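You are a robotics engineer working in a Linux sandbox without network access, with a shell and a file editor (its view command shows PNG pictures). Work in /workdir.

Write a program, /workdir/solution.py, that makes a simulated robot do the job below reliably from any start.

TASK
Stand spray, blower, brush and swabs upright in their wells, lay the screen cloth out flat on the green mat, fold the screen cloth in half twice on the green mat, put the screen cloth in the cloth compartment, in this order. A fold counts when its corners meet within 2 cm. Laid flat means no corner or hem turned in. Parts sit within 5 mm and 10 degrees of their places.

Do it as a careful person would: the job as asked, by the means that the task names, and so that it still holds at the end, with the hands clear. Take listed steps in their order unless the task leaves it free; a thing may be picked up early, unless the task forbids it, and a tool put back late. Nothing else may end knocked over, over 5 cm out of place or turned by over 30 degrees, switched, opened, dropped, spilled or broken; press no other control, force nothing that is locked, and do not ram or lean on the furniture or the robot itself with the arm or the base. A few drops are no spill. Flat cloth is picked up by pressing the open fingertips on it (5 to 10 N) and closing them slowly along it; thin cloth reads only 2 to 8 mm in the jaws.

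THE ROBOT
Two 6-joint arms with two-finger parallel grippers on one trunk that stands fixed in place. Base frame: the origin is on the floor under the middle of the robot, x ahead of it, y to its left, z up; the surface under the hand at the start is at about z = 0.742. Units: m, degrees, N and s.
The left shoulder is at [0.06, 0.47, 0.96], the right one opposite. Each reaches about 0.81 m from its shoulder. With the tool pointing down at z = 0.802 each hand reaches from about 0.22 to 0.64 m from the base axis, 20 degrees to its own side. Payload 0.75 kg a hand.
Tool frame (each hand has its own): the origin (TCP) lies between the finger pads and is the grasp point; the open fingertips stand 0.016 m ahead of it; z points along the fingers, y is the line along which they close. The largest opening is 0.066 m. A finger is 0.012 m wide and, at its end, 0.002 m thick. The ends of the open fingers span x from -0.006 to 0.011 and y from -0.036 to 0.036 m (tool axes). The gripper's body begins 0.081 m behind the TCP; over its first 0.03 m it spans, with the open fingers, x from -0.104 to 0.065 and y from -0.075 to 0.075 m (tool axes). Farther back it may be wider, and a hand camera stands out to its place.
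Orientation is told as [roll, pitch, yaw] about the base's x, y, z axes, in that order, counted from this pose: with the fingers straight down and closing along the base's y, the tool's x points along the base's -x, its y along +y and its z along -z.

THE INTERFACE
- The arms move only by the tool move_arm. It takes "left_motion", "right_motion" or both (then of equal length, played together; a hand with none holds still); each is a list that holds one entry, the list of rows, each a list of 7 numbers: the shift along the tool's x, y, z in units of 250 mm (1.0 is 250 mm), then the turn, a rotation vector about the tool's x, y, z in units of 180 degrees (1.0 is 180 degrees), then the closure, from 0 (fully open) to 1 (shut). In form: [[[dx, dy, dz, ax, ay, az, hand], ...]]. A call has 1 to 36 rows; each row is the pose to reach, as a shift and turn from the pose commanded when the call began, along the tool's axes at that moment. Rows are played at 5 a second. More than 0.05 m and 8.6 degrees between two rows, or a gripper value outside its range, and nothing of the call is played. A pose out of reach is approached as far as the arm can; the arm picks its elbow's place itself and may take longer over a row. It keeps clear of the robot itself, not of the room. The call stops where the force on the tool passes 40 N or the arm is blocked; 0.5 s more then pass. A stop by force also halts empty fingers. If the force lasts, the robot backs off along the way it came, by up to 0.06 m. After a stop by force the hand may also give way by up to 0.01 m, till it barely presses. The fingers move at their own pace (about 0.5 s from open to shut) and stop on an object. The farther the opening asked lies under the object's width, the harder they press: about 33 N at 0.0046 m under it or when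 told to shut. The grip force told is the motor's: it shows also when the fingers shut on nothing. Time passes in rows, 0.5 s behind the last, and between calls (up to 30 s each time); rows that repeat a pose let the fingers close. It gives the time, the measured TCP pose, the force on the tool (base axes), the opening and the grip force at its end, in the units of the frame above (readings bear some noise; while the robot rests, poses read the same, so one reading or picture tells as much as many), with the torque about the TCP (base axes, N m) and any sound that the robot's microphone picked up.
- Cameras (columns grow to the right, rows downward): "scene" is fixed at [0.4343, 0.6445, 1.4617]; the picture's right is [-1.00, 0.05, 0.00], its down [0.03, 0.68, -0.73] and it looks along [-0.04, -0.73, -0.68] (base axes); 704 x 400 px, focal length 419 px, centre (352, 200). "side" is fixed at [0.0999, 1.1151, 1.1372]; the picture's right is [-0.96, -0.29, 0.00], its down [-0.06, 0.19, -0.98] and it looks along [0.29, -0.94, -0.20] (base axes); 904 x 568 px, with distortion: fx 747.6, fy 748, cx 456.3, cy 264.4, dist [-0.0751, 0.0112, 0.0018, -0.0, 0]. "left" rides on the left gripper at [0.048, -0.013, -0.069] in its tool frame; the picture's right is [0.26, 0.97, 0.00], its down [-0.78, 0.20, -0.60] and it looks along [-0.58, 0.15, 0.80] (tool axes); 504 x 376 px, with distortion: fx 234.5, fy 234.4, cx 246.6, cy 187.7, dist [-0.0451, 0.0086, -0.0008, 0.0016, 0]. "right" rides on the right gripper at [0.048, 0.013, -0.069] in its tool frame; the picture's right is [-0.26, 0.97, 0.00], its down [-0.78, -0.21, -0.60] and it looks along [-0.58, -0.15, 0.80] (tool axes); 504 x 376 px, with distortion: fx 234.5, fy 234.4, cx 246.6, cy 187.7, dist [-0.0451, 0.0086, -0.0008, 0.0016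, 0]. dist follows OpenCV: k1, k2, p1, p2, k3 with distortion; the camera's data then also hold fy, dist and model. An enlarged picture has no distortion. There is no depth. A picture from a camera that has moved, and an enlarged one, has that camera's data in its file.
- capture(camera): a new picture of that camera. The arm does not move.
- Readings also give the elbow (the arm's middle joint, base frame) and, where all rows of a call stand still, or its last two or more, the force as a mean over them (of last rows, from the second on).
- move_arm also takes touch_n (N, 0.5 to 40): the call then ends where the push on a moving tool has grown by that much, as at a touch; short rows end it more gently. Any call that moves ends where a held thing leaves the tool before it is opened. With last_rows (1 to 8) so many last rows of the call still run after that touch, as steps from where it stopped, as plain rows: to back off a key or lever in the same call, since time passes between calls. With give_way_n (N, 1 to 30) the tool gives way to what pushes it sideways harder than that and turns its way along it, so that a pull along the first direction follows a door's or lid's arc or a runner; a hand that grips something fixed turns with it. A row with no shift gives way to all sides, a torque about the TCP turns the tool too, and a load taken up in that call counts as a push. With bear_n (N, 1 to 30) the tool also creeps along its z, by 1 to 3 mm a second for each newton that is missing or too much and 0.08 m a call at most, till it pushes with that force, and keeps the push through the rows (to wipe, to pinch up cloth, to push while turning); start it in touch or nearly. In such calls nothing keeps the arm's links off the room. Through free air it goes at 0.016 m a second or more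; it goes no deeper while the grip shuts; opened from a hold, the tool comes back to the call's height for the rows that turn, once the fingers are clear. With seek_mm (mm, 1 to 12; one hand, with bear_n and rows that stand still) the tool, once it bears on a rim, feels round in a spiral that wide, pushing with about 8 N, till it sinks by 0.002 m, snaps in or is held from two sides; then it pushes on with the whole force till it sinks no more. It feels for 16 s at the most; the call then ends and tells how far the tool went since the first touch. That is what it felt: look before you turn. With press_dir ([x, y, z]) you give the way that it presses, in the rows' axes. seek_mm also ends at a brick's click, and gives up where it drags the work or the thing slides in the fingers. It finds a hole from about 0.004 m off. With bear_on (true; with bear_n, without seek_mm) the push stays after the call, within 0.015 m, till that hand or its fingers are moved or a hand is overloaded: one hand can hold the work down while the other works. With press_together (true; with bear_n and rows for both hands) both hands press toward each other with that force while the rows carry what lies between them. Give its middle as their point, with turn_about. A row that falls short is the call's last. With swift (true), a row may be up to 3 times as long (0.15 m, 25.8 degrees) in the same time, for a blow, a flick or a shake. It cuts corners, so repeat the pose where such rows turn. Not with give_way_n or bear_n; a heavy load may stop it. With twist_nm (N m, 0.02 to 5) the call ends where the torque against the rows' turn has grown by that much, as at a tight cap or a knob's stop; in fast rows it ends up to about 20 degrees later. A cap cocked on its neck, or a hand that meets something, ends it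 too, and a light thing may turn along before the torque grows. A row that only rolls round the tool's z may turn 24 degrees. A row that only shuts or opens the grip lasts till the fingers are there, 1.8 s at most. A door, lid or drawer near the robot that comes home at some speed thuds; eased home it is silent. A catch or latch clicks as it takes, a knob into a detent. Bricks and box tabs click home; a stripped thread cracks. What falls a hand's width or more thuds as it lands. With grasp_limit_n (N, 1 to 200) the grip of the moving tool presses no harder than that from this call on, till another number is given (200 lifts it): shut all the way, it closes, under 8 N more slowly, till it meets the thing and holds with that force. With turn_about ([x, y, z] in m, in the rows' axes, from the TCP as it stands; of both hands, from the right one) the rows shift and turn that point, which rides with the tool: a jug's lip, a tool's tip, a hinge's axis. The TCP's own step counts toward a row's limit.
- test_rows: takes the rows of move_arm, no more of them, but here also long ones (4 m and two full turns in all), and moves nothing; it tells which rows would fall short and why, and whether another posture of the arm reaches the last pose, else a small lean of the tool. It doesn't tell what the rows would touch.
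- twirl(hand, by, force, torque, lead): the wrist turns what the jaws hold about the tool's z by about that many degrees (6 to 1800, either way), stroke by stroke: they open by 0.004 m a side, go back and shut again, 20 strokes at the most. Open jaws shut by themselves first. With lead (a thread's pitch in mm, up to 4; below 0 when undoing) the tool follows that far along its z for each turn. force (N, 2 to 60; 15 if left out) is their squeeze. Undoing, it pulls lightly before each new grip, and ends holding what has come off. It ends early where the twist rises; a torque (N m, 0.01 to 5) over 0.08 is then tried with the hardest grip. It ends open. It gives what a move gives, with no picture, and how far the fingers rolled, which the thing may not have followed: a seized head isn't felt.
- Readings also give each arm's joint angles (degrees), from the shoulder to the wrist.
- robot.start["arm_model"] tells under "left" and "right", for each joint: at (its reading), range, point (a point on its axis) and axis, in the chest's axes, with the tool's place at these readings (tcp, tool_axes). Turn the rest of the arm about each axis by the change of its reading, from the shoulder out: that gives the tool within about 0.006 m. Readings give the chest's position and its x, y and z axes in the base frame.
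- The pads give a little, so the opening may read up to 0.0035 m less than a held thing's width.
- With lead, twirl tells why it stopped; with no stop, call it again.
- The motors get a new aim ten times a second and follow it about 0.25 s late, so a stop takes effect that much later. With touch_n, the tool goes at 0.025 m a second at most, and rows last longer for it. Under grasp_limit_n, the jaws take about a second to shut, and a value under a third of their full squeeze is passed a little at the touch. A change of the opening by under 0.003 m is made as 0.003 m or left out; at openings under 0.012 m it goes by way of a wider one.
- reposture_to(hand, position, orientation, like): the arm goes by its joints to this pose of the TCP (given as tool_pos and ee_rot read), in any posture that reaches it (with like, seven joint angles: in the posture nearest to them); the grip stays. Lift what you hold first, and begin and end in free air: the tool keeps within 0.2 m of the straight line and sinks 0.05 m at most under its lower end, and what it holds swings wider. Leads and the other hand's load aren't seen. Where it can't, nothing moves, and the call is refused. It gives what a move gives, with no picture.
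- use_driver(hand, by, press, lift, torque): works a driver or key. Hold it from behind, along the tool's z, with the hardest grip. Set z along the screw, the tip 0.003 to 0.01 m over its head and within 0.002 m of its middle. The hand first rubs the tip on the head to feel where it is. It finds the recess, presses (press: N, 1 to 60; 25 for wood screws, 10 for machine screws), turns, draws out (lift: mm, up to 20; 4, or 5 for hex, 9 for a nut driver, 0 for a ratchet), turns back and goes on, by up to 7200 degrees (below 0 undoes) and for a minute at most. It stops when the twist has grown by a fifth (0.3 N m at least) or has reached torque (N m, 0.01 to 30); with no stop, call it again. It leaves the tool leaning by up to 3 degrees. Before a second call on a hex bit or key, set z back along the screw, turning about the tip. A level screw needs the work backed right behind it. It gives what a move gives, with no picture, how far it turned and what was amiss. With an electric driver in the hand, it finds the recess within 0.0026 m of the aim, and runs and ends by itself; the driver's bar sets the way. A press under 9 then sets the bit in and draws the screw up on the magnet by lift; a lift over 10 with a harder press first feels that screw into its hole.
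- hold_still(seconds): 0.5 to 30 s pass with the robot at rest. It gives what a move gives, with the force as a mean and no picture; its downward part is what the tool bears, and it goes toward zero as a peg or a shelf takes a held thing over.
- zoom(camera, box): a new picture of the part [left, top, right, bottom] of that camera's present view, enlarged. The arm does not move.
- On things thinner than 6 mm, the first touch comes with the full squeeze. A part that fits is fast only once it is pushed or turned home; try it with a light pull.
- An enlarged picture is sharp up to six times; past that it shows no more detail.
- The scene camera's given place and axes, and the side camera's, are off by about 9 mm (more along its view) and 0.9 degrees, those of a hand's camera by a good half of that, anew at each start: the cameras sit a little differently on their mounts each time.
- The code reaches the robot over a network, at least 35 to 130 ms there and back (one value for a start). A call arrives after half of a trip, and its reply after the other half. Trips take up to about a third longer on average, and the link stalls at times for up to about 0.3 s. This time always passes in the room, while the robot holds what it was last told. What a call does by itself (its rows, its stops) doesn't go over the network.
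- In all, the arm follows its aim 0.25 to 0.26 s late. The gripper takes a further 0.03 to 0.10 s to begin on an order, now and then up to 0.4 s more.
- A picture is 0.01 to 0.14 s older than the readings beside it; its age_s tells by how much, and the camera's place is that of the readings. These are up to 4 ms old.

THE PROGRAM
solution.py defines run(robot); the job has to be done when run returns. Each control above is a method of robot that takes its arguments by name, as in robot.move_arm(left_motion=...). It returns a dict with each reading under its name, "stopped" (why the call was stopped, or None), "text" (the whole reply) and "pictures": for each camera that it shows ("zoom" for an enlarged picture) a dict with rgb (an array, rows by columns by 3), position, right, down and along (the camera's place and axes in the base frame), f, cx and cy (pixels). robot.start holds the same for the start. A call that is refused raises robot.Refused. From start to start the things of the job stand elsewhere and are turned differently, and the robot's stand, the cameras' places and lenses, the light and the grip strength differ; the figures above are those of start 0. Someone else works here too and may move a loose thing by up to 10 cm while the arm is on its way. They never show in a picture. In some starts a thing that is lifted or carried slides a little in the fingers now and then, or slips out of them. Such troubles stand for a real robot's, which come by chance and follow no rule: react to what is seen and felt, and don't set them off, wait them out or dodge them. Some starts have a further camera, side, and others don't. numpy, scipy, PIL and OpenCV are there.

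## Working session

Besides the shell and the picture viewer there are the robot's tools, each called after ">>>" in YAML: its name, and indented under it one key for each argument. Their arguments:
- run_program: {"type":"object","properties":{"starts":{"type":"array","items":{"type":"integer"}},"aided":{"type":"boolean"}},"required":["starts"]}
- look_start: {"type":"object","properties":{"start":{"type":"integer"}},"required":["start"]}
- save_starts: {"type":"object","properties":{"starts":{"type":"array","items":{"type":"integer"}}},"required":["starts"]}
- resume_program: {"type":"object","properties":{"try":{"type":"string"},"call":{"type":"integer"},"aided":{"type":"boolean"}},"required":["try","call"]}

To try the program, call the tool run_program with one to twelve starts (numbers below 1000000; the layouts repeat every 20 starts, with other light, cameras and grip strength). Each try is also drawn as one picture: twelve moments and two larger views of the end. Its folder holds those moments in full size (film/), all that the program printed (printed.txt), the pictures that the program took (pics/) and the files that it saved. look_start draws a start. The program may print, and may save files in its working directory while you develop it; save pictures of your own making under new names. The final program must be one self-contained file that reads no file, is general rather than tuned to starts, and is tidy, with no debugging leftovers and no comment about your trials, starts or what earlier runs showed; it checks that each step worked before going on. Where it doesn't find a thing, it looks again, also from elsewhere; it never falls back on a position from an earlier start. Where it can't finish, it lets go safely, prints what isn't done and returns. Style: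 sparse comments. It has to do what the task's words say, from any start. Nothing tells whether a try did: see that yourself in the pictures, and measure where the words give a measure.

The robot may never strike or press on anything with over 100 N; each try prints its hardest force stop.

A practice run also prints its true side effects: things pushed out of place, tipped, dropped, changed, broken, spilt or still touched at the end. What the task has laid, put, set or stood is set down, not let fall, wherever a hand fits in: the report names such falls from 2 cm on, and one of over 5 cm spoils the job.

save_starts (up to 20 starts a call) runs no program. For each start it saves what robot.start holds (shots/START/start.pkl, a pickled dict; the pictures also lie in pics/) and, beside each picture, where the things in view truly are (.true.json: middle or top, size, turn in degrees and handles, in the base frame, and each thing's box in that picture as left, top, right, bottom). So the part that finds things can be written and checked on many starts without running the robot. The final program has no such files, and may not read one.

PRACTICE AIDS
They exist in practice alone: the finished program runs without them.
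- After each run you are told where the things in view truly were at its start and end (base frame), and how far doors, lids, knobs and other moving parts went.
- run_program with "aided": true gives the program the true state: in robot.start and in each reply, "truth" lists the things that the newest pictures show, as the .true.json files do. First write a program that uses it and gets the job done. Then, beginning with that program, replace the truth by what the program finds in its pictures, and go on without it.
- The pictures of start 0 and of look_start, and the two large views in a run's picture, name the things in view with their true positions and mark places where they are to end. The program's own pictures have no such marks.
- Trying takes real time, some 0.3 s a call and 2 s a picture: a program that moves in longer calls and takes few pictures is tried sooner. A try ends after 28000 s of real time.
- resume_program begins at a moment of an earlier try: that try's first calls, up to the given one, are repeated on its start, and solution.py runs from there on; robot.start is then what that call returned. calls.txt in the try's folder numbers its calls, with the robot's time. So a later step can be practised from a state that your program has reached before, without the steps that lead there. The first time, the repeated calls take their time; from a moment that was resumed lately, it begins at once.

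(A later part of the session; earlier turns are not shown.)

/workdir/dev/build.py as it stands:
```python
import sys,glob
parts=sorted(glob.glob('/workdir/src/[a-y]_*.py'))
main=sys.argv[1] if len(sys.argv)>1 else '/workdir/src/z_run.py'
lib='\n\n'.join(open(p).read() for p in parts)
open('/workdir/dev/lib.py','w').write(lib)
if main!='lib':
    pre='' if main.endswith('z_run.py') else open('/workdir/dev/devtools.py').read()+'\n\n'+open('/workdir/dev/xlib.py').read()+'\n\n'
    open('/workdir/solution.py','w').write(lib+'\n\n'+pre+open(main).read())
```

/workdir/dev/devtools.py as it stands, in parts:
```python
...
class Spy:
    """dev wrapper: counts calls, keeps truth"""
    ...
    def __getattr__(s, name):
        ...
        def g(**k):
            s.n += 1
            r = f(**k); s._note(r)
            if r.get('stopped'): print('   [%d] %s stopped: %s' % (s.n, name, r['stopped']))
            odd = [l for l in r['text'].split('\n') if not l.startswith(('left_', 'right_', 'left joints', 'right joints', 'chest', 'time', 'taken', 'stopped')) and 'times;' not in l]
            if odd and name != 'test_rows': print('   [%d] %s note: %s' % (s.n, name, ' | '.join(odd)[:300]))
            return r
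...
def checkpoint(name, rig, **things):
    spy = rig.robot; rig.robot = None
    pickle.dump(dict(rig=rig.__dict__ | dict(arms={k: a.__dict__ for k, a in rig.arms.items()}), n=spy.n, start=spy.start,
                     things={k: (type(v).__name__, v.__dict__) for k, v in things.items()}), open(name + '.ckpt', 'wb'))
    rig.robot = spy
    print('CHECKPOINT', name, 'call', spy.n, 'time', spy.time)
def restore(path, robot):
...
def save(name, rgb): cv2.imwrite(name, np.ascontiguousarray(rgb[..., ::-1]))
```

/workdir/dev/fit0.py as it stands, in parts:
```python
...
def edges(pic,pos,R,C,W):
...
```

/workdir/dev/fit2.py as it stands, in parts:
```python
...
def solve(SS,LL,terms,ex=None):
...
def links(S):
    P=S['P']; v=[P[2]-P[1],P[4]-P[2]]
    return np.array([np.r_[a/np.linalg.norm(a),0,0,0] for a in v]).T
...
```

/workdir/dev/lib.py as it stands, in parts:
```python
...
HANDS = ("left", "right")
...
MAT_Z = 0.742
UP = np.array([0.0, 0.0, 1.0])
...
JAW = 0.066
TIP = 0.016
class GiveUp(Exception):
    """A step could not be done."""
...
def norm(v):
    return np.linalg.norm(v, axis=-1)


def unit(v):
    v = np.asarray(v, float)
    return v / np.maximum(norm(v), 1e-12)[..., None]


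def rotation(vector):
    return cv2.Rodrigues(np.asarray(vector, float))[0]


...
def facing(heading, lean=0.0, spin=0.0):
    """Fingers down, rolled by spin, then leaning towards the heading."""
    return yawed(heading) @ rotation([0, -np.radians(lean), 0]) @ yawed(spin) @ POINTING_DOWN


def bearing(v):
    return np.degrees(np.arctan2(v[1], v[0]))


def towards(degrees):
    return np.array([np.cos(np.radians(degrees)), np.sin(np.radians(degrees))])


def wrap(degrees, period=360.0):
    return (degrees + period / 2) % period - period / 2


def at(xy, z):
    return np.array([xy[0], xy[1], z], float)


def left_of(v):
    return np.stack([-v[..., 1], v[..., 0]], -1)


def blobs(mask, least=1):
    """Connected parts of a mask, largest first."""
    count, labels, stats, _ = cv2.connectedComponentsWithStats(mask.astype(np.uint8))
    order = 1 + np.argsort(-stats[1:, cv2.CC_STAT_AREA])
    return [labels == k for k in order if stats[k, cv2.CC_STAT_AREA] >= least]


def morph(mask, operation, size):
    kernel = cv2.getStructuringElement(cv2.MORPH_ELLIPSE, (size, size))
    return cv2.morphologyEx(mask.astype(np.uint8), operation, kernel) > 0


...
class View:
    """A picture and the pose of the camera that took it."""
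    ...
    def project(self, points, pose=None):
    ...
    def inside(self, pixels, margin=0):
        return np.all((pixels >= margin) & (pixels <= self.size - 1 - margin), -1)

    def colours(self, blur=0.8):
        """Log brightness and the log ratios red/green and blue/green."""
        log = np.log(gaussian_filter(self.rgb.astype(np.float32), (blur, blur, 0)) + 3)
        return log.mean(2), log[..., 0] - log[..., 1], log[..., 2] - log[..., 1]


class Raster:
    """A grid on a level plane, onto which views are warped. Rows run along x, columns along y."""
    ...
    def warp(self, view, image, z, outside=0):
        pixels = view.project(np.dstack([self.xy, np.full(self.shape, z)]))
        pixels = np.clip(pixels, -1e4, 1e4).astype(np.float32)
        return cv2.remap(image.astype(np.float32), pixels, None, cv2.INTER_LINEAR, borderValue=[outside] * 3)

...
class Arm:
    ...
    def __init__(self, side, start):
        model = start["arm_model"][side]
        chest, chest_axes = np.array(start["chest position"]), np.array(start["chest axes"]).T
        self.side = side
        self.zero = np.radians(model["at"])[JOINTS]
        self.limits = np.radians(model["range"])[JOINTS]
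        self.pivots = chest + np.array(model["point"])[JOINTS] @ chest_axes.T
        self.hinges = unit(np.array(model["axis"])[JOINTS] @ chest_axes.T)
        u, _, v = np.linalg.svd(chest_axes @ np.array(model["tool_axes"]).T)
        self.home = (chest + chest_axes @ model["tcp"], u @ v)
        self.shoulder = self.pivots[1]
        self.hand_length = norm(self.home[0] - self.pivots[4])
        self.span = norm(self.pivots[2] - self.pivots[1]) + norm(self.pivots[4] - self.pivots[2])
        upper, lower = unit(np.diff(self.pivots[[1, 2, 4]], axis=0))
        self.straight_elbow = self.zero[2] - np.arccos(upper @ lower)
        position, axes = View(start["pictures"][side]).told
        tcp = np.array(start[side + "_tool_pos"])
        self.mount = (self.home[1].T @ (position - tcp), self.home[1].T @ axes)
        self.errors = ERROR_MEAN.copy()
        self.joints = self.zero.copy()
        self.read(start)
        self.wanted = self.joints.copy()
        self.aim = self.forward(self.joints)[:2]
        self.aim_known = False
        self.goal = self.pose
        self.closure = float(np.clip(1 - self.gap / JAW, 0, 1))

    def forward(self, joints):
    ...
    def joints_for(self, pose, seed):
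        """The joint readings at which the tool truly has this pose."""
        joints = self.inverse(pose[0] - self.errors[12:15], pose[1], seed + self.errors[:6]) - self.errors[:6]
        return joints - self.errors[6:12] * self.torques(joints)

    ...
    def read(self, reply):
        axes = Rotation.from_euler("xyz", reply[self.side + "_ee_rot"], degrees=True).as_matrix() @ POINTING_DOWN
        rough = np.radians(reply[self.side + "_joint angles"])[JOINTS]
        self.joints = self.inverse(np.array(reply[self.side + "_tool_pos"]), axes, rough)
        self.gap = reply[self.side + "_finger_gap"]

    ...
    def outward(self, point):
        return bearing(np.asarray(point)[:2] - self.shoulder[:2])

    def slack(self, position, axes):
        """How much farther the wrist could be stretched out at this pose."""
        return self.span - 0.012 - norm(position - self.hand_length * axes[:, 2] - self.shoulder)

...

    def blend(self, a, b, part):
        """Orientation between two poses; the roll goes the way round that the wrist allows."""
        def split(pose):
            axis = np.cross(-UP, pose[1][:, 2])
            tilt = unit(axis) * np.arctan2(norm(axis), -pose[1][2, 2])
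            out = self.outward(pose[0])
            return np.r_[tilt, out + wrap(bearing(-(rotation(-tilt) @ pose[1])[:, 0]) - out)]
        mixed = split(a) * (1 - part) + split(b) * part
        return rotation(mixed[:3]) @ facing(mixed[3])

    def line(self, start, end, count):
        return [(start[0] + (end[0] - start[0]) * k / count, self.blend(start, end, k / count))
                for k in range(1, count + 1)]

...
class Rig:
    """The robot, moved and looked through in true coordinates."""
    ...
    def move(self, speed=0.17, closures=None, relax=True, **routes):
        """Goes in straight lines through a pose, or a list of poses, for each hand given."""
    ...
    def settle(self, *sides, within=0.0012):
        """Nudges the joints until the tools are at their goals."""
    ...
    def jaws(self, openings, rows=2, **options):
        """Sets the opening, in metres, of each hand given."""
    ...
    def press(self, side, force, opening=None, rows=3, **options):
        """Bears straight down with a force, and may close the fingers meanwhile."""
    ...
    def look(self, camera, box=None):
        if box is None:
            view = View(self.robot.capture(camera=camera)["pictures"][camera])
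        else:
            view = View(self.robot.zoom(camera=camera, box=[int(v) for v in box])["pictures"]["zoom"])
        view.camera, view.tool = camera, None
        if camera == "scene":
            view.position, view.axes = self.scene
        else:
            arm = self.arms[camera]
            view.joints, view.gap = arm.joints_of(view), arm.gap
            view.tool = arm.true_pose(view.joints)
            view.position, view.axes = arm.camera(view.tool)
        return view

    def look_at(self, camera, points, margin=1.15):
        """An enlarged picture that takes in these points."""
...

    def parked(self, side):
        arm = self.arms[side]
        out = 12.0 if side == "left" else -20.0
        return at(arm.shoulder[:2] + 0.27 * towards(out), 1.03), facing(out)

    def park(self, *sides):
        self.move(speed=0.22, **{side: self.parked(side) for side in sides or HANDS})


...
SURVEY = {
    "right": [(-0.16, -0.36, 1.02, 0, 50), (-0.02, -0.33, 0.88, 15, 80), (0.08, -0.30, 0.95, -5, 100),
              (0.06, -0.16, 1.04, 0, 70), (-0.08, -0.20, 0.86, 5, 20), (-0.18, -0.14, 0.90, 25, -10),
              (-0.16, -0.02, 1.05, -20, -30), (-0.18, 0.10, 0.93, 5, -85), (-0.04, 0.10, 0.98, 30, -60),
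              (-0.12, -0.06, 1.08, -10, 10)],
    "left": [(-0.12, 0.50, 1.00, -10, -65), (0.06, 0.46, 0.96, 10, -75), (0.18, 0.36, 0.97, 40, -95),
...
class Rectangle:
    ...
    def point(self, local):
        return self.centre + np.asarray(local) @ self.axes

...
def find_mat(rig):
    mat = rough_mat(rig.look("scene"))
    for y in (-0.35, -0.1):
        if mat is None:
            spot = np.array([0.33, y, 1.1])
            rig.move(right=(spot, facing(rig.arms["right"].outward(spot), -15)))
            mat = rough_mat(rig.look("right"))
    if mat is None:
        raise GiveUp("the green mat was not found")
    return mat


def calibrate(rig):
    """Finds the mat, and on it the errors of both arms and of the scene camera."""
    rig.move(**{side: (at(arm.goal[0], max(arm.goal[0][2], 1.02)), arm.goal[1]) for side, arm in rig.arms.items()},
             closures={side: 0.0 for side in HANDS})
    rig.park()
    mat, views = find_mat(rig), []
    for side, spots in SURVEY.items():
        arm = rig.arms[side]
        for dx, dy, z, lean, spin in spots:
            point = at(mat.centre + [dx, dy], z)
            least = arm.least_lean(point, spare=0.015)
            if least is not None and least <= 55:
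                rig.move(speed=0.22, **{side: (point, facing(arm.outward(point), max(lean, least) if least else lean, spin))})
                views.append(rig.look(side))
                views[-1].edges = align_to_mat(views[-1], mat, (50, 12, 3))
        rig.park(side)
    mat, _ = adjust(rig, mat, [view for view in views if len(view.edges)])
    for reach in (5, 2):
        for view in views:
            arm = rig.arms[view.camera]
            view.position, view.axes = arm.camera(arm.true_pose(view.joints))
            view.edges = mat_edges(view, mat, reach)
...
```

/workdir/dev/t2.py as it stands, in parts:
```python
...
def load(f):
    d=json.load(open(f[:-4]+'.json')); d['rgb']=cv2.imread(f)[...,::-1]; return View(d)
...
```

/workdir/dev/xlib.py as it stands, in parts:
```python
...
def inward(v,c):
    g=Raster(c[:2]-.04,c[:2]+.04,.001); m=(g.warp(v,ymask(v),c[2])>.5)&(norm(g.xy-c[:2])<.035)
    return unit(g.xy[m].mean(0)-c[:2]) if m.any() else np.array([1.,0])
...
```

View /workdir/tmp/m1.png

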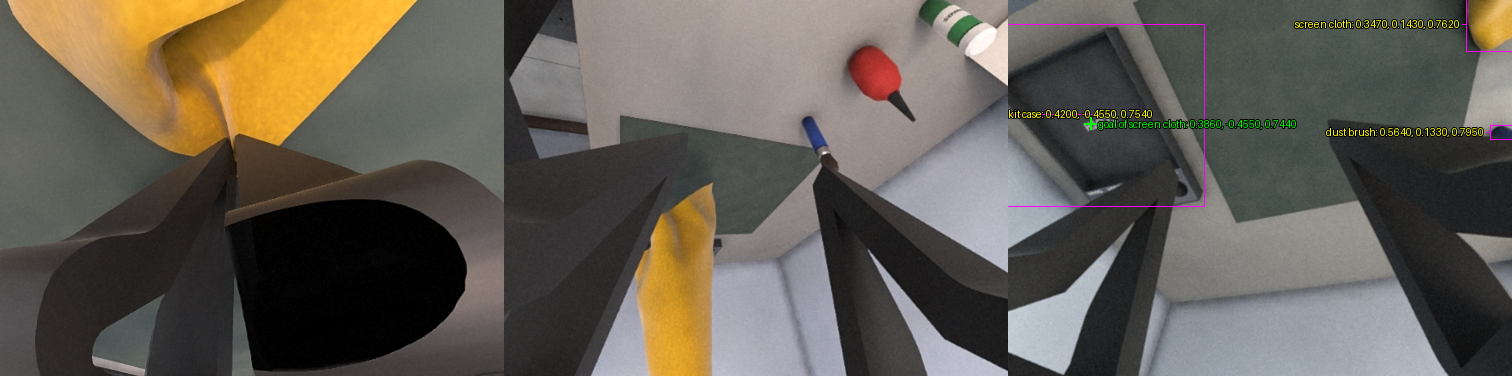

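```bash
cd /workdir && python3 - <<'E'
import re
p='src/b_arms.py'; s=open(p).read()
old=s[s.index("    def slack(self, position, axes):"):s.index("    def blend(self, a, b, part):")]
new='''    def can(self, pose):
        """Whether the pose is in reach, clear of the joints' ends and of a straight wrist."""
        position, axes = pose
        stretch = position - self.hand_length * axes[:, 2] - self.shoulder
        length, (upper, lower) = norm(stretch), self.links
        if not 0.19 < length < self.span - 0.014:
            return False
        rise = np.arcsin(stretch[2] / length)
        raised = rise + np.arccos((upper ** 2 + length ** 2 - lower ** 2) / (2 * upper * length))
        slope = rise - np.arccos((lower ** 2 + length ** 2 - upper ** 2) / (2 * lower * length))
        out = unit(at(stretch, 0))
        forearm = out * np.cos(slope) + UP * np.sin(slope)
        hinge = unit(np.cross(forearm, axes[:, 2]))
        return (raised > np.radians(11) and hinge @ np.cross(UP, out) > -0.5 and hinge @ axes[:, 1] > -0.93
                and np.cos(np.radians(119)) < forearm @ axes[:, 2] < np.cos(np.radians(20)))

    def reach(self, point, yaw=None, least=0, most=70, ahead=0.0):
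        """The pose at a point that leans outward no more than it has to, or None."""
        out = self.outward(point)
        for lean in np.arange(least, most + 0.1, 2):
            axes = facing(out, lean, 0 if yaw is None else yaw - out)
            if self.can((point - ahead * axes[:, 2], axes)):
                return point - ahead * axes[:, 2], axes
        return None

    def level(self, point, yaw):
        """The most upright pose that has both fingertips at the height of the point, or None."""
        for lean in sorted(range(-30, 41, 2), key=abs):
            axes = facing(yaw, lean)
            if self.can((point - TIP * axes[:, 2], axes)):
                return point - TIP * axes[:, 2], axes
        return None

    def bulk(self):
        """Balls, as (centre, radius), that enclose the arm and the hand."""
        tcp, axes = self.pose
        joints = self.forward(self.joints + self.errors[:6])[2][[1, 2, 4]]
        chain = np.vstack([self.shoulder - 0.1 * UP, joints, tcp - 0.12 * axes[:, 2]])
        balls = [(p, 0.07) for a, b in zip(chain, chain[1:]) for p in np.linspace(a, b, 6)]
        return balls + [(tcp + axes @ [x, 0, z], radius) for x, z, radius in (
            (-0.05, -0.13, 0.1), (0.02, -0.11, 0.09), (0.06, -0.075, 0.045), (0, -0.055, 0.03 + self.gap / 2),
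            (0, -0.025, 0.02 + self.gap / 2), (0, 0.003, 0.015 + self.gap / 2))]

'''
s=s.replace(old,new)
s=s.replace("""        self.span = norm(self.pivots[2] - self.pivots[1]) + norm(self.pivots[4] - self.pivots[2])
""","""        self.links = norm(np.diff(self.pivots[[1, 2, 4]], axis=0))
        self.span = self.links.sum()
""")
s=s.replace("""        view.camera, view.tool = camera, None
""","""        view.camera, view.tool = camera, None
        view.balls = [ball for side in HANDS if side != camera for ball in self.arms[side].bulk()]
""")
s=s.replace('''    def parked(self, side):''','''    def vantage(self, side, target, distance):
        """A pose from which the hand's camera sees the target between the open fingers."""
        arm = self.arms[side]
        for lean in range(0, 62, 3):
            axes = facing(arm.outward(target), lean)
            pose = (target - axes @ (arm.mount[0] + distance * unit([-0.42, 0, 1])), axes)
            if arm.can(pose):
                return pose
        return self.parked(side)

    def parked(self, side):''')
open(p,'w').write(s)

p='src/a_geometry.py'; s=open(p).read()
s=s.replace('''    def colours(self, blur=0.8):''','''    def shows(self, points):
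        """Whether points are in the picture and not behind an arm or the camera's own fingers."""
        rays = unit(points - self.position)
        free = self.inside(self.project(points), 2)
        for centre, radius in self.balls:
            free &= rays @ (centre - self.position) < np.sqrt(max(norm(centre - self.position) ** 2 - radius ** 2, 0))
        if self.tool is not None:
            eye, rays = (self.position - self.tool[0]) @ self.tool[1], rays @ self.tool[1]
            for back in np.linspace(0, 0.075, 22):
                p = eye + rays * ((TIP + 0.003 - back - eye[2]) / np.maximum(rays[..., 2:], 0.01))
                beyond = abs(p[..., 1]) - self.gap / 2
                free &= (abs(p[..., 0] - 0.002) > 0.011 + 0.2 * back) | (beyond < -0.004) | (beyond > 0.008 + 0.6 * back)
        return free

    def colours(self, blur=0.8):''')
open(p,'w').write(s)

p='src/c_calibration.py'; s=open(p).read()
old=s[s.index("            least = arm.least_lean"):s.index("                views.append(rig.look(side))")]
s=s.replace(old,'''            pose = arm.reach(point, arm.outward(point) + spin, least=lean, most=55)
            if pose:
                rig.move(speed=0.22, **{side: pose})
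''')
s=s.replace('''            spot = np.array([0.33, y, 1.1])
            rig.move(right=(spot, facing(rig.arms["right"].outward(spot), -15)))
''','''            rig.move(right=rig.vantage("right", np.array([0.46, y, MAT_Z]), 0.55))
''')
open(p,'w').write(s)
E
python3 dev/build.py lib && cat dev/t2.py && cat > dev/t4.py <<'E'
import sys,pickle; sys.path.insert(0,'/workdir/dev')
from lib import *
class Fake: pass
def fake(n):
    r=Fake(); r.start=pickle.load(open(f'/workdir/shots/{n}/start.pkl','rb')); return Rig(r)
if __name__=='__main__':
    rig=fake(0); out=[]
    for side in HANDS:
        v=View(rig.robot.start['pictures'][side]); a=rig.arms[side]
        v.tool=a.forward(a.joints)[:2]; v.gap=a.gap; v.balls=[]
        px=np.moveaxis(np.indices(v.rgb.shape[:2]),0,-1)[...,::-1]
        f=v.shows(v.position+v.rays(px)*.4); im=v.rgb.copy(); im[~f]=im[~f]//2+np.array([0,0,110],np.uint8); out.append(im)
    v=View(rig.robot.start['pictures']['scene']); v.tool=None; v.balls=[b for a in rig.arms.values() for b in a.bulk()]
    px=np.moveaxis(np.indices(v.rgb.shape[:2]),0,-1)[...,::-1]
    f=v.shows(v.position+v.rays(px)*1); im=v.rgb.copy(); im[~f]=im[~f]//2+np.array([0,0,110],np.uint8); out.append(im[:376])
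    cv2.imwrite('/workdir/tmp/m1.png',np.hstack(out)[...,::-1])
    for side,spots in SURVEY.items():
        a=rig.arms[side]
        for dx,dy,z,lean,spin in spots:
            p=at(np.array([.46,-.12])+[dx,dy],z); pose=a.reach(p,a.outward(p)+spin,least=lean,most=55)
            print(side,lean,pose and round(np.degrees(np.arccos(-pose[1][2,2]))),pose and np.degrees(a.joints_for(pose,a.zero)).round())
        pose=rig.vantage(side,np.array([.44,-.1,.742]),.48); print(pose[0],np.degrees(a.joints_for(pose,a.zero)).round())
E
python3 dev/t4.py
```

```text
import sys; sys.path.insert(0,'/workdir/dev')
from lib import *; import pickle,json,glob
def load(f):
    d=json.load(open(f[:-4]+'.json')); d['rgb']=cv2.imread(f)[...,::-1]; return View(d)
if __name__=='__main__':
  for f in [f'shots/{i}/pics/000_scene.png' for i in range(20)]+['runs/004_start6/pics/006_scene.png']:
    m=rough_mat(load(f)); print(f[:12], m and (m.centre.round(3),round(m.yaw,1),m.size.round(3)))
right 0 0 [ -2. -22. 119.  -0.  82. -50.]
right 15 15 [  3.   5. 121.  -0.  38. -80.]
right -5 5 [   6.   30.   67.   -0.   87. -100.]
right 0 0 [ 22.  30.  50.  -0. 100. -70.]
right 5 5 [ 25.   8. 120.  -0.  46. -20.]
right 25 25 [ 44. -15. 142.   0.  27.  10.]
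right -20 20 [ 54.  24.  60.   0. 116.  30.]
right 5 5 [64. 27. 75.  0. 72. 85.]
right 30 30 [51. 25. 75.  0. 50. 60.]
right -10 10 [ 46.  16.  65.  -0. 109. -10.]
[ 0.35012528 -0.20614685  1.11534072] [ 42.   8.  69.   0. 103.  -2.]
left -10 10 [ 18.  -5. 107.  -0.  87. -65.]
left 10 10 [ 16.  18.  84.  -0.  67. -75.]
left 40 40 [ 22.  30.  72.  -0.  37. -95.]
left 0 2 [ 35.  33.  40.  -0. 104. -45.]
left 5 5 [ 46.   3. 107.  -0.  64.  -5.]
left -10 10 [ 64.  29.  48.   0. 112.  30.]
left 30 30 [67. 24. 88.  0. 38. 60.]
left 45 45 [58. 25. 86.  0. 23. 10.]
left 40 40 [ 46.  27.  82.  -0.  30. -45.]
left -15 11 [ 51.  29.  44.  -0. 117. -15.]
[0.34188545 0.06873952 1.08869861] [55. 22. 54.  0. 95. -1.]
```

View /workdir/tmp/m1.png

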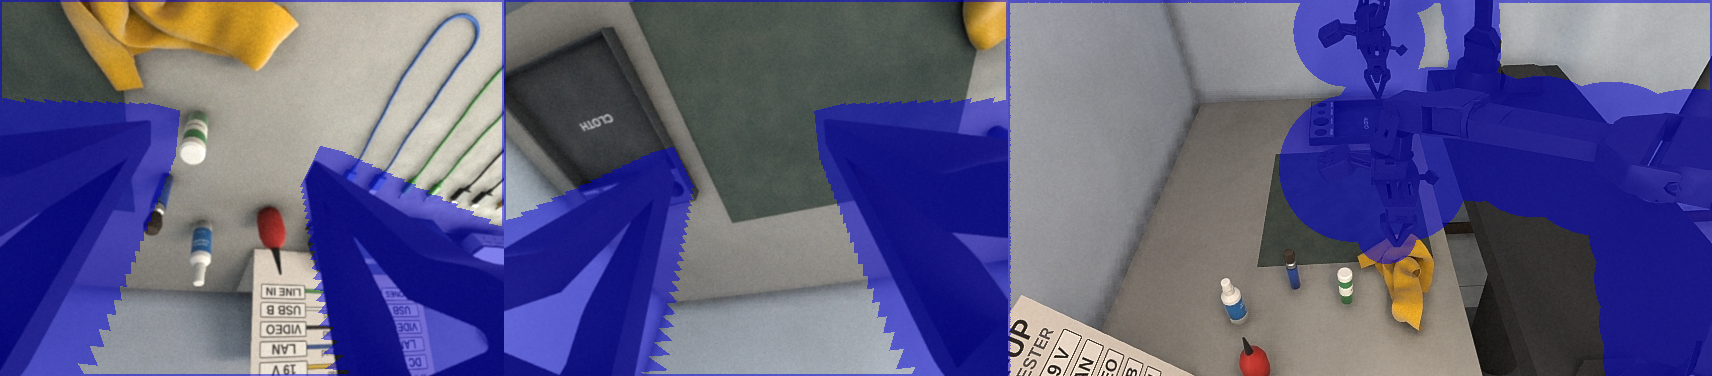

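```bash
cd /workdir && cat > src/e_sheet.py <<'E'
# ---------------------------------------------------------------- seeing the cloth

CLOTH = 0.29
CLOTH_Z = MAT_Z + 0.001
PINCH = 0.04


def yellowness(view):
    """Above 0.5 on the cloth."""
    _, red, blue = view.colours(0.6)
    return np.where((red > -0.05) & (red < 0.8), np.clip((red - blue) / 1.7, 0, 1), 0)


class Vertex:
    """A convex bend of the cloth's outline, with the two edges that leave it."""

    def __init__(self, outline, index):
        self.tip = outline[index]
        self.edges, anchors, runs = [], [], []
        for way in (-1, 1):
            points = outline[(index + way * np.arange(4, len(outline) // 2)) % len(outline)]
            middle = points[:16].mean(0)
            along = np.linalg.svd(points[:16] - middle)[2][0]
            along *= np.sign(along @ (middle - self.tip))
            reach = (points - self.tip) @ along
            astray = abs((points - middle) @ left_of(along)) > 0.004 + 0.1 * reach
            self.edges.append(along)
            anchors.append(middle)
            runs.append(reach[np.argmax(np.r_[astray[1:], True])])
        self.run = min(runs)
        self.inward = unit(sum(self.edges))
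        self.angle = np.degrees(np.arccos(np.clip(self.edges[0] @ self.edges[1], -1, 1)))
        normals = left_of(np.array(self.edges))
        self.normals = normals * np.sign(normals @ self.inward)[:, None]
        self.point = self.tip
        if 50 < self.angle < 130:
            self.point = np.linalg.solve(self.normals, (self.normals * anchors).sum(1))
        self.blunt = norm(self.point - self.tip)
        self.flaw = abs(self.angle - 90) / 25 + self.blunt / 0.025 + max(0.0, 1 - self.run / 0.09)

    def spot(self, closing, opening=PINCH, margin=0.007):
        """Where to pinch so that both fingertips land on the cloth."""
        way = towards(closing)
        insets = margin + abs(self.normals @ way) * opening / 2 + abs(self.normals @ left_of(way)) * 0.006
        step = np.linalg.lstsq(self.normals, insets, rcond=0.15)[0]
        return self.point + unit(step) * min(norm(step), 0.05)


class Sheet:
    """The cloth's outline on the table."""

    def __init__(self, grid, mask):
        cells = max(cv2.findContours(mask.astype(np.uint8), cv2.RETR_EXTERNAL, cv2.CHAIN_APPROX_NONE)[0], key=len)
        rough = gaussian_filter(grid.points(cells[:, 0]), (1.2, 0), mode="wrap")
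        rough = np.vstack([rough, rough[:1]])
        length = np.r_[0, np.cumsum(norm(np.diff(rough, axis=0)))]
        outline = np.stack([np.interp(np.arange(0, length[-1], 0.002), length, c) for c in rough.T], -1)
        area = (left_of(outline) * np.roll(outline, -1, 0)).sum() / 2
        self.grid, self.mask = grid, mask
        self.outline, self.area = outline[::1 if area > 0 else -1], abs(area)
        self.centre = grid.xy[mask].mean(0)
        self.box = Rectangle.around(self.outline)
        before = self.outline - np.roll(self.outline, 10, 0)
        after = np.roll(before, -10, 0)
        bend = np.degrees(np.arctan2((left_of(before) * after).sum(1), (before * after).sum(1)))
        peaks = (bend > 28) & (bend == np.max([np.roll(bend, k) for k in range(-10, 11)], 0))
        self.vertices = [Vertex(self.outline, k) for k in np.flatnonzero(peaks)]

    def nearest(self, point):
        return min(self.vertices, key=lambda v: norm(v.point - point))

    def gap_to(self, points):
        return norm(np.asarray(points)[..., None, :] - self.outline).min(-1)

    def fills(self, size, within):
        """Whether the outline is a full rectangle of this size."""
        corners = self.box.corners()
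        rim = np.concatenate([np.linspace(a, b, 20) for a, b in zip(corners, np.roll(corners, 1, 0))])
        return abs(np.sort(self.box.size) - np.sort(size)).max() < within and self.gap_to(rim).max() < within


def see_cloth(rig, around, sides=HANDS, distance=0.48, z=CLOTH_Z):
    """Looks at the cloth with the free hands; the scene camera fills in what they cannot see."""
    grid = Raster((0.12, -0.65), (0.85, 0.55), 0.0015)
    points = np.dstack([grid.xy, np.full(grid.shape, z)])[::3, ::3]
    for _ in range(3):
        rig.lift(*sides)
        rig.move(speed=0.22, closures=dict.fromkeys(sides, 0.0),
                 **{side: rig.vantage(side, at(around, z), distance) for side in sides})
        region = at(around, z) + 0.25 * np.array(list(itertools.product((-1, 1), (-1, 1), (0,))))
        views = [rig.look(side) for side in sides] + [rig.look_at("scene", region, 1.0)]
        yellow = [grid.warp(view, yellowness(view), z) for view in views]
        shown = [cv2.resize(view.shows(points).astype(np.uint8), grid.shape[::-1]) > 0 for view in views[:-1]]
        agreed = np.min([np.where(s, y, 2) for s, y in zip(shown, yellow)], 0)
        parts = blobs(morph(np.where(agreed < 2, agreed, np.max(yellow, 0)) > 0.5, cv2.MORPH_CLOSE, 3), 1000)
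        if not parts:
            parts = blobs(grid.warp(*(lambda view: (view, yellowness(view)))(rig.look("scene")), z) > 0.5, 600)
            around = grid.xy[parts[0]].mean(0) if parts else np.array([0.42, 0.0])
            continue
        sheet = Sheet(grid, parts[0])
        sheet.views = views
        if norm(sheet.centre - around) < 0.12:
            return sheet
        around = sheet.centre
    raise GiveUp("the cloth was not found")
E
cat > src/f_flatten.py <<'E'
# ---------------------------------------------------------------- handling the cloth

class Lost(Exception):
    """What a hand should hold is not in it."""


def holds(rig, side):
    return rig.arms[side].gap > 0.0006


def carry(rig, speed=0.17, relax=True, **routes):
    if rig.move(speed=speed, relax=relax, **routes) or not all(holds(rig, side) for side in routes):
        raise Lost


def raised(pose, height):
    return pose[0] + height * UP, pose[1]


def tip_of(pose):
    return pose[0] + TIP * pose[1][:, 2]


def pinch(rig, poses, opening=PINCH, force=7):
    """Presses the open fingertips on the cloth at these poses and closes them along it."""
    rig.move(speed=0.22, closures=dict.fromkeys(poses, 1 - opening / JAW),
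             **{side: [rig.arms[side].above(pose, 0.12), raised(pose, 0.04)] for side, pose in poses.items()})
    rig.settle(*poses, within=0.002)
    rig.move(speed=0.08, relax=False, **{side: raised(pose, 0.002) for side, pose in poses.items()})
    for side in poses:
        rig.press(side, force)
        rig.press(side, force, 0.0, rows=6)
    if not all(holds(rig, side) for side in poses):
        raise Lost


def let_go(rig, opening=PINCH):
    """Lowers whatever the hands hold, opens them and lifts them off."""
    sides = [side for side, arm in rig.arms.items() if arm.closure > 0.9]
    for side in sides:
        arm = rig.arms[side]
        if holds(rig, side) and tip_of(arm.goal)[2] > MAT_Z + 0.05:
            rig.move(**{side: arm.reach(at(arm.goal[0], MAT_Z + 0.04), arm.yaw(arm.goal), ahead=TIP) or arm.goal})
    if sides:
        rig.jaws(dict.fromkeys(sides, opening), rows=4)
        rig.lift(*sides)


def best_route(arm, spot, closing, keys):
    """Poses for a pinch and for key points (point, turn) after it, with the least lean; or None."""
    routes = []
    for yaw in (closing - 90, closing + 90):
        route = [arm.level(at(spot, CLOTH_Z), yaw)] + [arm.reach(p, yaw + turn, ahead=TIP) for p, turn in keys]
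        if all(route):
            rolls = np.array([wrap(arm.yaw(pose) - arm.outward(pose[0])) for pose in route])
            if abs(np.diff(rolls)).max(initial=0) < 150:
                routes.append((abs(rolls).max() + 2 * lean_of(route[0]), route))
    return min(routes, key=lambda r: r[0])[1] if routes else None


def draw_out(rig, mat, vertex, side):
    """Lifts the cloth by one point and drags it out on the mat, so that its farthest corner trails."""
    arm, sign = rig.arms[side], 1 if side == "left" else -1
    end = mat.point([-0.065, 0.26 if side == "left" else -0.165])
    start = end - sign * np.array([0.03, 0.36]) * [sign, 1]
    for swing in (0, 20, -20, 45, -45, 70, -70, 90):
        closing = bearing(vertex.inward) + 90 + swing
        spot = vertex.spot(closing)
        for turn in (wrap(-90 * sign - bearing(vertex.inward)), 0):
            route = best_route(arm, spot, closing, [(at(spot, 0.9), 0), (at((spot + start) / 2, 1.1), turn / 2),
                                                    (at(start, 1.14), turn), (at(end + [0, -0.03 * sign], 0.775), turn),
                                                    (at(end, 0.755), turn)])
            if route:
                other = HANDS[side == "left"]
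                rig.park(other)
                pinch(rig, {side: route[0]})
                carry(rig, speed=0.2, **{side: route[1:]})
                return end
    return None


def spread(rig, mat, grips, far, middle, depth):
    """Lifts the cloth by two points and drags it along x. Grips are (pose, yaw of the line, half its length)."""


def pair_plan(rig, mat, spots, closings, body, held=None):
    """Routes that take the cloth at two spots, hang it up and lay it down across the mat."""
    line = spots["left"] - spots["right"]
    turn = wrap(mat.yaw + 90 - bearing(line))
    way = 1 if (body - spots["right"]) @ left_of(line) > 0 else -1
    fingers = {side: spots[side] + np.outer((-1, 1), towards(closings[side])) * PINCH / 2 for side in HANDS}
    half = norm(fingers["left"][:, None] - fingers["right"]).min() / 2 + SLACK
    near, left = -mat.size[0] / 2 + 0.025, mat.size[1] / 2 - 0.025
    last = near + CLOTH - 0.025 if way > 0 else near + 0.025
    first = near - 0.045 if way > 0 else near + CLOTH + 0.02
    routes = {}
    for side, sign in zip(HANDS, (1, -1)):
        y = left - CLOTH / 2 + sign * half
        start = mat.point([first, y])
        drawn = (spots["left"] + spots["right"]) / 2 + sign * half * unit(line)
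        keys = [(at(drawn, 0.84), 0), (at((drawn + start) / 2, 1.0), turn / 2), (at(start, MAT_Z + CLOTH + 0.01), turn),
                (at(mat.point([last - way * 0.04, y]), MAT_Z + 0.03), turn), (at(mat.point([last, y]), MAT_Z + 0.008), turn)]
        arm = rig.arms[side]
        if side == held:
            routes[side] = [arm.goal] + [arm.reach(p, arm.yaw(arm.goal) + t, ahead=TIP) for p, t in keys]
        else:
            routes[side] = best_route(arm, spots[side], closings[side], keys)
        if not routes[side] or not all(routes[side]):
            return None
    return routes


def lay(rig, routes, held=None):
    pinch(rig, {side: route[0] for side, route in routes.items() if side != held})
    carry(rig, **{side: route[1:3] + route[3:4] for side, route in routes.items()})
    note("hung", rig)
    carry(rig, speed=0.14, **{side: route[4:] for side, route in routes.items()})
    note("laid", rig)
    let_go(rig)


def widen(rig, mat, side, anchor):
    """With one corner held and the cloth drawn out, takes the end of a trailing edge and spreads the cloth."""
    other, arm = HANDS[side == "left"], rig.arms[side]
    sheet = see_cloth(rig, anchor + [0, -0.2 if side == "left" else 0.2], [other], 0.44)
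    note("kite", rig, sheet)
    tip = max(sheet.vertices, key=lambda v: norm(v.point - anchor))
    if norm(tip.point - anchor) < 0.335:
        return tip.point
    axis = unit(tip.point - anchor)
    later = sheet.outline[(sheet.outline - anchor) @ axis > 0.2]
    wide = (later - anchor) @ left_of(axis)
    shoulders = [np.flatnonzero(norm(sheet.outline - later[k]) == 0)[0] for k in (wide.argmin(), wide.argmax())]
    for index in sorted(shoulders, key=lambda k: -norm(sheet.outline[k] - tip.point)):
        vertex = Vertex(sheet.outline, index)
        for swing in (0, 25, -25, 50, -50, 90):
            closing = bearing(vertex.inward) + swing
            spots = {side: anchor, other: vertex.spot(closing)}
            routes = pair_plan(rig, mat, spots, {side: arm.yaw(arm.goal) + 90, other: closing}, tip.point, side)
            if routes:
                lay(rig, routes, side)
                return None
    return tip.point


def corner_pairs(sheet):
    """Pairs of vertices that look like the two ends of one edge, the likeliest first."""
    pairs = []
    for a, b in itertools.permutations(sheet.vertices, 2):
        line = a.point - b.point
        if line[1] > -0.05 and CLOTH - 0.06 < norm(line) < CLOTH + 0.015:
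            bent = sum(np.degrees(np.arccos(max(min(e @ unit(way), 1) for e in v.edges))) for v, way in ((a, -line), (b, line)))
            flaw = a.flaw + b.flaw + bent / 30 + abs(norm(line) - CLOTH) / 0.04
            if flaw < 4:
                pairs.append((flaw + 0.5 * (1 - unit(line)[1]), a, b))
    return [pair[1:] for pair in sorted(pairs, key=lambda pair: pair[0])]


def lay_by_corners(rig, mat, sheet):
    for pair in corner_pairs(sheet):
        line = bearing(pair[0].point - pair[1].point)
        for swings in itertools.product(*CLOSINGS):
            closings = {side: line + swing for side, swing in zip(HANDS, swings)}
            if VARIANT == 0:
                closings = {side: bearing(v.inward) + 90 + swing for side, v, swing in zip(HANDS, pair, swings)}
            spots = {side: v.spot(closings[side]) for side, v in zip(HANDS, pair)}
            routes = pair_plan(rig, mat, spots, closings, sheet.centre)
            if routes:
                print("corners", [v.point for v in pair], [round(v.flaw, 2) for v in pair], swings)
                lay(rig, routes)
                return True
    return False


def flatten(rig, mat):
    around, trailing = mat.point([-0.06, 0.2]), None
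    for _ in range(ROUNDS):
        sheet = see_cloth(rig, around)
        note("look", rig, sheet)
        if sheet.fills((CLOTH, CLOTH), 0.012):
            return sheet
        around = mat.point([-0.02, 0.04])
        try:
            if lay_by_corners(rig, mat, sheet):
                continue
            ranked = sorted(sheet.vertices, key=lambda v: v.flaw - 8 * norm(v.point - sheet.centre)
                            - 3 * (trailing is not None and norm(v.point - trailing) < 0.04))
            for vertex in ranked:
                side = "left" if vertex.point[1] > mat.centre[1] + (0.05 if vertex.inward[1] < 0 else DEV_LEFT) else "right"
                anchor = draw_out(rig, mat, vertex, side)
                if anchor is not None:
                    print("drawn", side, vertex.point, round(vertex.flaw, 2))
                    trailing = widen(rig, mat, side, anchor)
                    break
        except Lost:
            print("lost")
        let_go(rig)
    raise GiveUp("the cloth could not be laid flat")
E
python3 - <<'E'
p='/workdir/src/b_arms.py'; s=open(p).read()
old=s[s.index("    def blend(self, a, b, part):"):s.index("    def line(self, start, end, count):")]
new='''    def above(self, pose, height):
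        """A pose higher up with the same yaw."""
        return self.reach(pose[0] + height * UP, self.yaw(pose)) or (pose[0] + height * UP, pose[1])

    def yaw(self, pose):
        return bearing(-(rotation(-tilt_of(pose)) @ pose[1])[:, 0])

    def blend(self, a, b, part):
        """Orientation between two poses; the roll goes the way round that the wrist allows."""
        def split(pose):
            out = self.outward(pose[0])
            return np.r_[tilt_of(pose), out + wrap(self.yaw(pose) - out)]
        mixed = split(a) * (1 - part) + split(b) * part
        return rotation(mixed[:3]) @ facing(mixed[3])

'''
s=s.replace(old,new)
s=s.replace('''    def vantage(self''','''    def lift(self, *sides, height=0.87):
        """Raises those hands straight up that are lower than this."""
        low = {side: self.arms[side].goal for side in sides if self.arms[side].goal[0][2] < height - 0.01}
        if low:
            self.move(relax=False, **{side: [(pose[0] + 0.03 * UP, pose[1]), self.arms[side].above(pose, max(height - pose[0][2], 0.03))]
                                      for side, pose in low.items()})

    def vantage(self''')
open(p,'w').write(s)
p='/workdir/src/a_geometry.py'; s=open(p).read()
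s=s.replace('''def bearing(v):''','''def tilt_of(pose):
    """Rotation vector that takes fingers pointing down to those of the pose."""
    axis = np.cross(-UP, pose[1][:, 2])
    return unit(axis) * np.arctan2(norm(axis), -pose[1][2, 2])


def lean_of(pose):
    return np.degrees(norm(tilt_of(pose)))


def bearing(v):''')
open(p,'w').write(s)
p='/workdir/src/f_flatten.py'; s=open(p).read()
old=s[s.index("def spread(rig"):s.index("def pair_plan")]
s=s.replace(old,'')
open(p,'w').write(s)
p='/workdir/dev/devtools.py'; s=open(p).read()
s=s.replace("and 'times;' not in l]","and 'times;' not in l and 'so far' not in l and 'truth' not in l]")
s=s.replace("if r.get('stopped'): print(","if r.get('stopped'): log(").replace("if odd and name != 'test_rows': print(","if odd and name != 'test_rows': log(")
s=s.replace("print('CHECKPOINT'","log('CHECKPOINT'")
s+='''
import builtins
T0=time.time()
def log(*a):
    with open('log.txt','a') as f: builtins.print(*a,file=f)
print=log
NOTE=[0]
def note(name,rig,sheet=None,pts=None):
    """dev: picture and truth of this moment"""
    NOTE[0]+=1; tag='n%02d_%s'%(NOTE[0],name)
    if sheet is None:
        if pts is None: pts=np.array([[x,y,z] for x in (.25,.62) for y in (-.3,.12) for z in (.74,1.05 if name=='hung' else .8)])
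        save(tag+'.png',rig.look_at('scene',pts,1.0).rgb)
    t=rig.robot.truth.get('screen cloth',{})
    if sheet is not None:
        g=Raster((.2,-.57),(.7,.35),.001); c=sheet.centre
        g=Raster(c-[.22,.26],c+[.22,.26],.001)
        pts=np.dstack([g.xy,np.full(g.shape,CLOTH_Z)])
        im=g.warp(sheet.views[-1],sheet.views[-1].rgb,CLOTH_Z)*.6
        for v in sheet.views[-2::-1]:
            m=v.shows(pts[::4,::4]); m=cv2.resize(m.astype(np.uint8),g.shape[::-1])>0; im[m]=g.warp(v,v.rgb,CLOTH_Z)[m]
        im=np.ascontiguousarray(im.clip(0,255).astype(np.uint8)); P=lambda p:tuple(int(round(a)) for a in g.cells(p))
        cv2.polylines(im,[g.cells(sheet.outline).round().astype(np.int32)],True,(255,255,255),1)
        for v in sheet.vertices:
            cv2.circle(im,P(v.point),4,(0,255,255),1); cv2.putText(im,'%.1f'%v.flaw,P(v.point+v.inward*.03),0,.5,(0,0,255),2)
        for k,q in enumerate(t.get('own_corners',[])): cv2.circle(im,P(q),3,(255,0,0),-1)
        cv2.putText(im,tag,(3,15),0,.5,(255,255,255),1)
        save(tag+'.png',im); pickle.dump(([v.__dict__ for v in sheet.views],t),open(tag+'.pkl','wb'))
    log(tag,'c',rig.robot.n,'t',rig.robot.time,'w',round(time.time()-T0),t.get('own_corners'),t.get('lies_open'),[a.gap for a in rig.arms.values()],
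        '' if sheet is None else ('area %.3f'%(sheet.area/CLOTH**2),sheet.box.size.round(3).tolist()))
def which_start():
    return int(os.getcwd().split('start')[-1].split('_')[0])
'''
open(p,'w').write(s)
open('/workdir/dev/xlib.py','w').write('')
E
cat > dev/x6.py <<'E'
VARIANT=which_start()%3
CLOSINGS=[[(0,20,-20,45,-45,90)]*2,[(90,70,110,45,135,0)]*2,[(0,20,-20,45,-45,90)]*2][VARIANT]
SLACK=0.002; ROUNDS=4; DEV_LEFT=0.25
def run(robot):
    rig = Rig(Spy(robot))
    try:
        mat, views = calibrate(rig); checkpoint('cal', rig, mat=mat); log(mat.centre,mat.size,mat.yaw)
        flatten(rig,mat); checkpoint('flat', rig, mat=mat)
    except Exception: log(traceback.format_exc())
E
python3 dev/build.py dev/x6.py && python3 dev/build.py lib && cat > dev/t5.py <<'E'
import sys; sys.path.insert(0,'/workdir/dev')
from t4 import *
import lib,time
lib.SLACK=.002
rig=fake(0)
for my in (-.12,-.17):
    mat=Rectangle((.46,my),0,(.376,.396))
    for xs,body in ((.56,.44),(.32,.44)):
        for cl in ((0,0),(90,90),(45,135),(135,45)):
            t=time.time()
            r=pair_plan(rig,mat,{'left':np.array([xs,my+.15]),'right':np.array([xs,my-.09])},dict(zip(HANDS,cl)),np.array([body,my]))
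            print(my,xs,cl,r and {s:[round(lean_of(p)) for p in q] for s,q in r.items()},round(time.time()-t,2))
E
python3 dev/t5.py
```

```text
-0.12 0.56 (0, 0) None 0.01
-0.12 0.56 (90, 90) {'left': [32, 26, 12, 0, 18, 26], 'right': [0, 0, 0, 0, 0, 0]} 0.01
-0.12 0.56 (45, 135) {'left': [22, 24, 10, 0, 16, 24], 'right': [0, 0, 0, 0, 0, 0]} 0.03
-0.12 0.56 (135, 45) None 0.01
-0.12 0.32 (0, 0) {'left': [0, 0, 16, 48, 0, 0], 'right': [0, 0, 0, 24, 0, 0]} 0.01
-0.12 0.32 (90, 90) {'left': [0, 0, 20, 52, 0, 0], 'right': [0, 0, 0, 26, 0, 0]} 0.01
-0.12 0.32 (45, 135) {'left': [0, 0, 20, 50, 0, 0], 'right': [0, 0, 0, 26, 0, 0]} 0.04
-0.12 0.32 (135, 45) {'left': [0, 0, 20, 50, 0, 0], 'right': [0, 0, 0, 26, 0, 0]} 0.01
-0.17 0.56 (0, 0) None 0.01
-0.17 0.56 (90, 90) None 0.01
-0.17 0.56 (45, 135) {'left': [34, 34, 20, 8, 26, 36], 'right': [0, 0, 0, 0, 0, 0]} 0.04
-0.17 0.56 (135, 45) None 0.01
-0.17 0.32 (0, 0) {'left': [0, 0, 26, 56, 0, 0], 'right': [0, 0, 0, 20, 0, 0]} 0.01
-0.17 0.32 (90, 90) {'left': [0, 0, 30, 62, 2, 0], 'right': [0, 0, 0, 20, 0, 0]} 0.01
-0.17 0.32 (45, 135) {'left': [0, 0, 28, 60, 0, 0], 'right': [0, 0, 0, 20, 0, 0]} 0.04
-0.17 0.32 (135, 45) {'left': [0, 0, 28, 60, 0, 0], 'right': [0, 0, 0, 20, 0, 0]} 0.01
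```

```bash
cd /workdir && python3 - <<'E'
p='/workdir/src/f_flatten.py'; s=open(p).read()
s=s.replace('''    end = mat.point([-0.065, 0.26 if side == "left" else -0.165])
    start = end - sign * np.array([0.03, 0.36]) * [sign, 1]
''','''    end = np.array([mat.centre[0] - 0.06, 0.24 if side == "left" else -0.275])
    start = end - [0.03, 0.36 * sign]
''')
old=s[s.index("            ranked = sorted(sheet.vertices"):s.index("                anchor = draw_out(rig")]
s=s.replace(old,'''            def doubt(choice):
                vertex, side = choice
                known = trailing is not None and norm(vertex.point - trailing) < 0.04
                return vertex.flaw - 8 * norm(vertex.point - sheet.centre) - 3 * known + DEV_LEFT * (side == "left")
            for vertex, side in sorted(itertools.product(sheet.vertices, HANDS), key=doubt):
''')
open(p,'w').write(s)
E
sed -i 's/DEV_LEFT=0.25/DEV_LEFT=20/' dev/x6.py && python3 dev/build.py dev/x6.py
```

```text
(no output)
```

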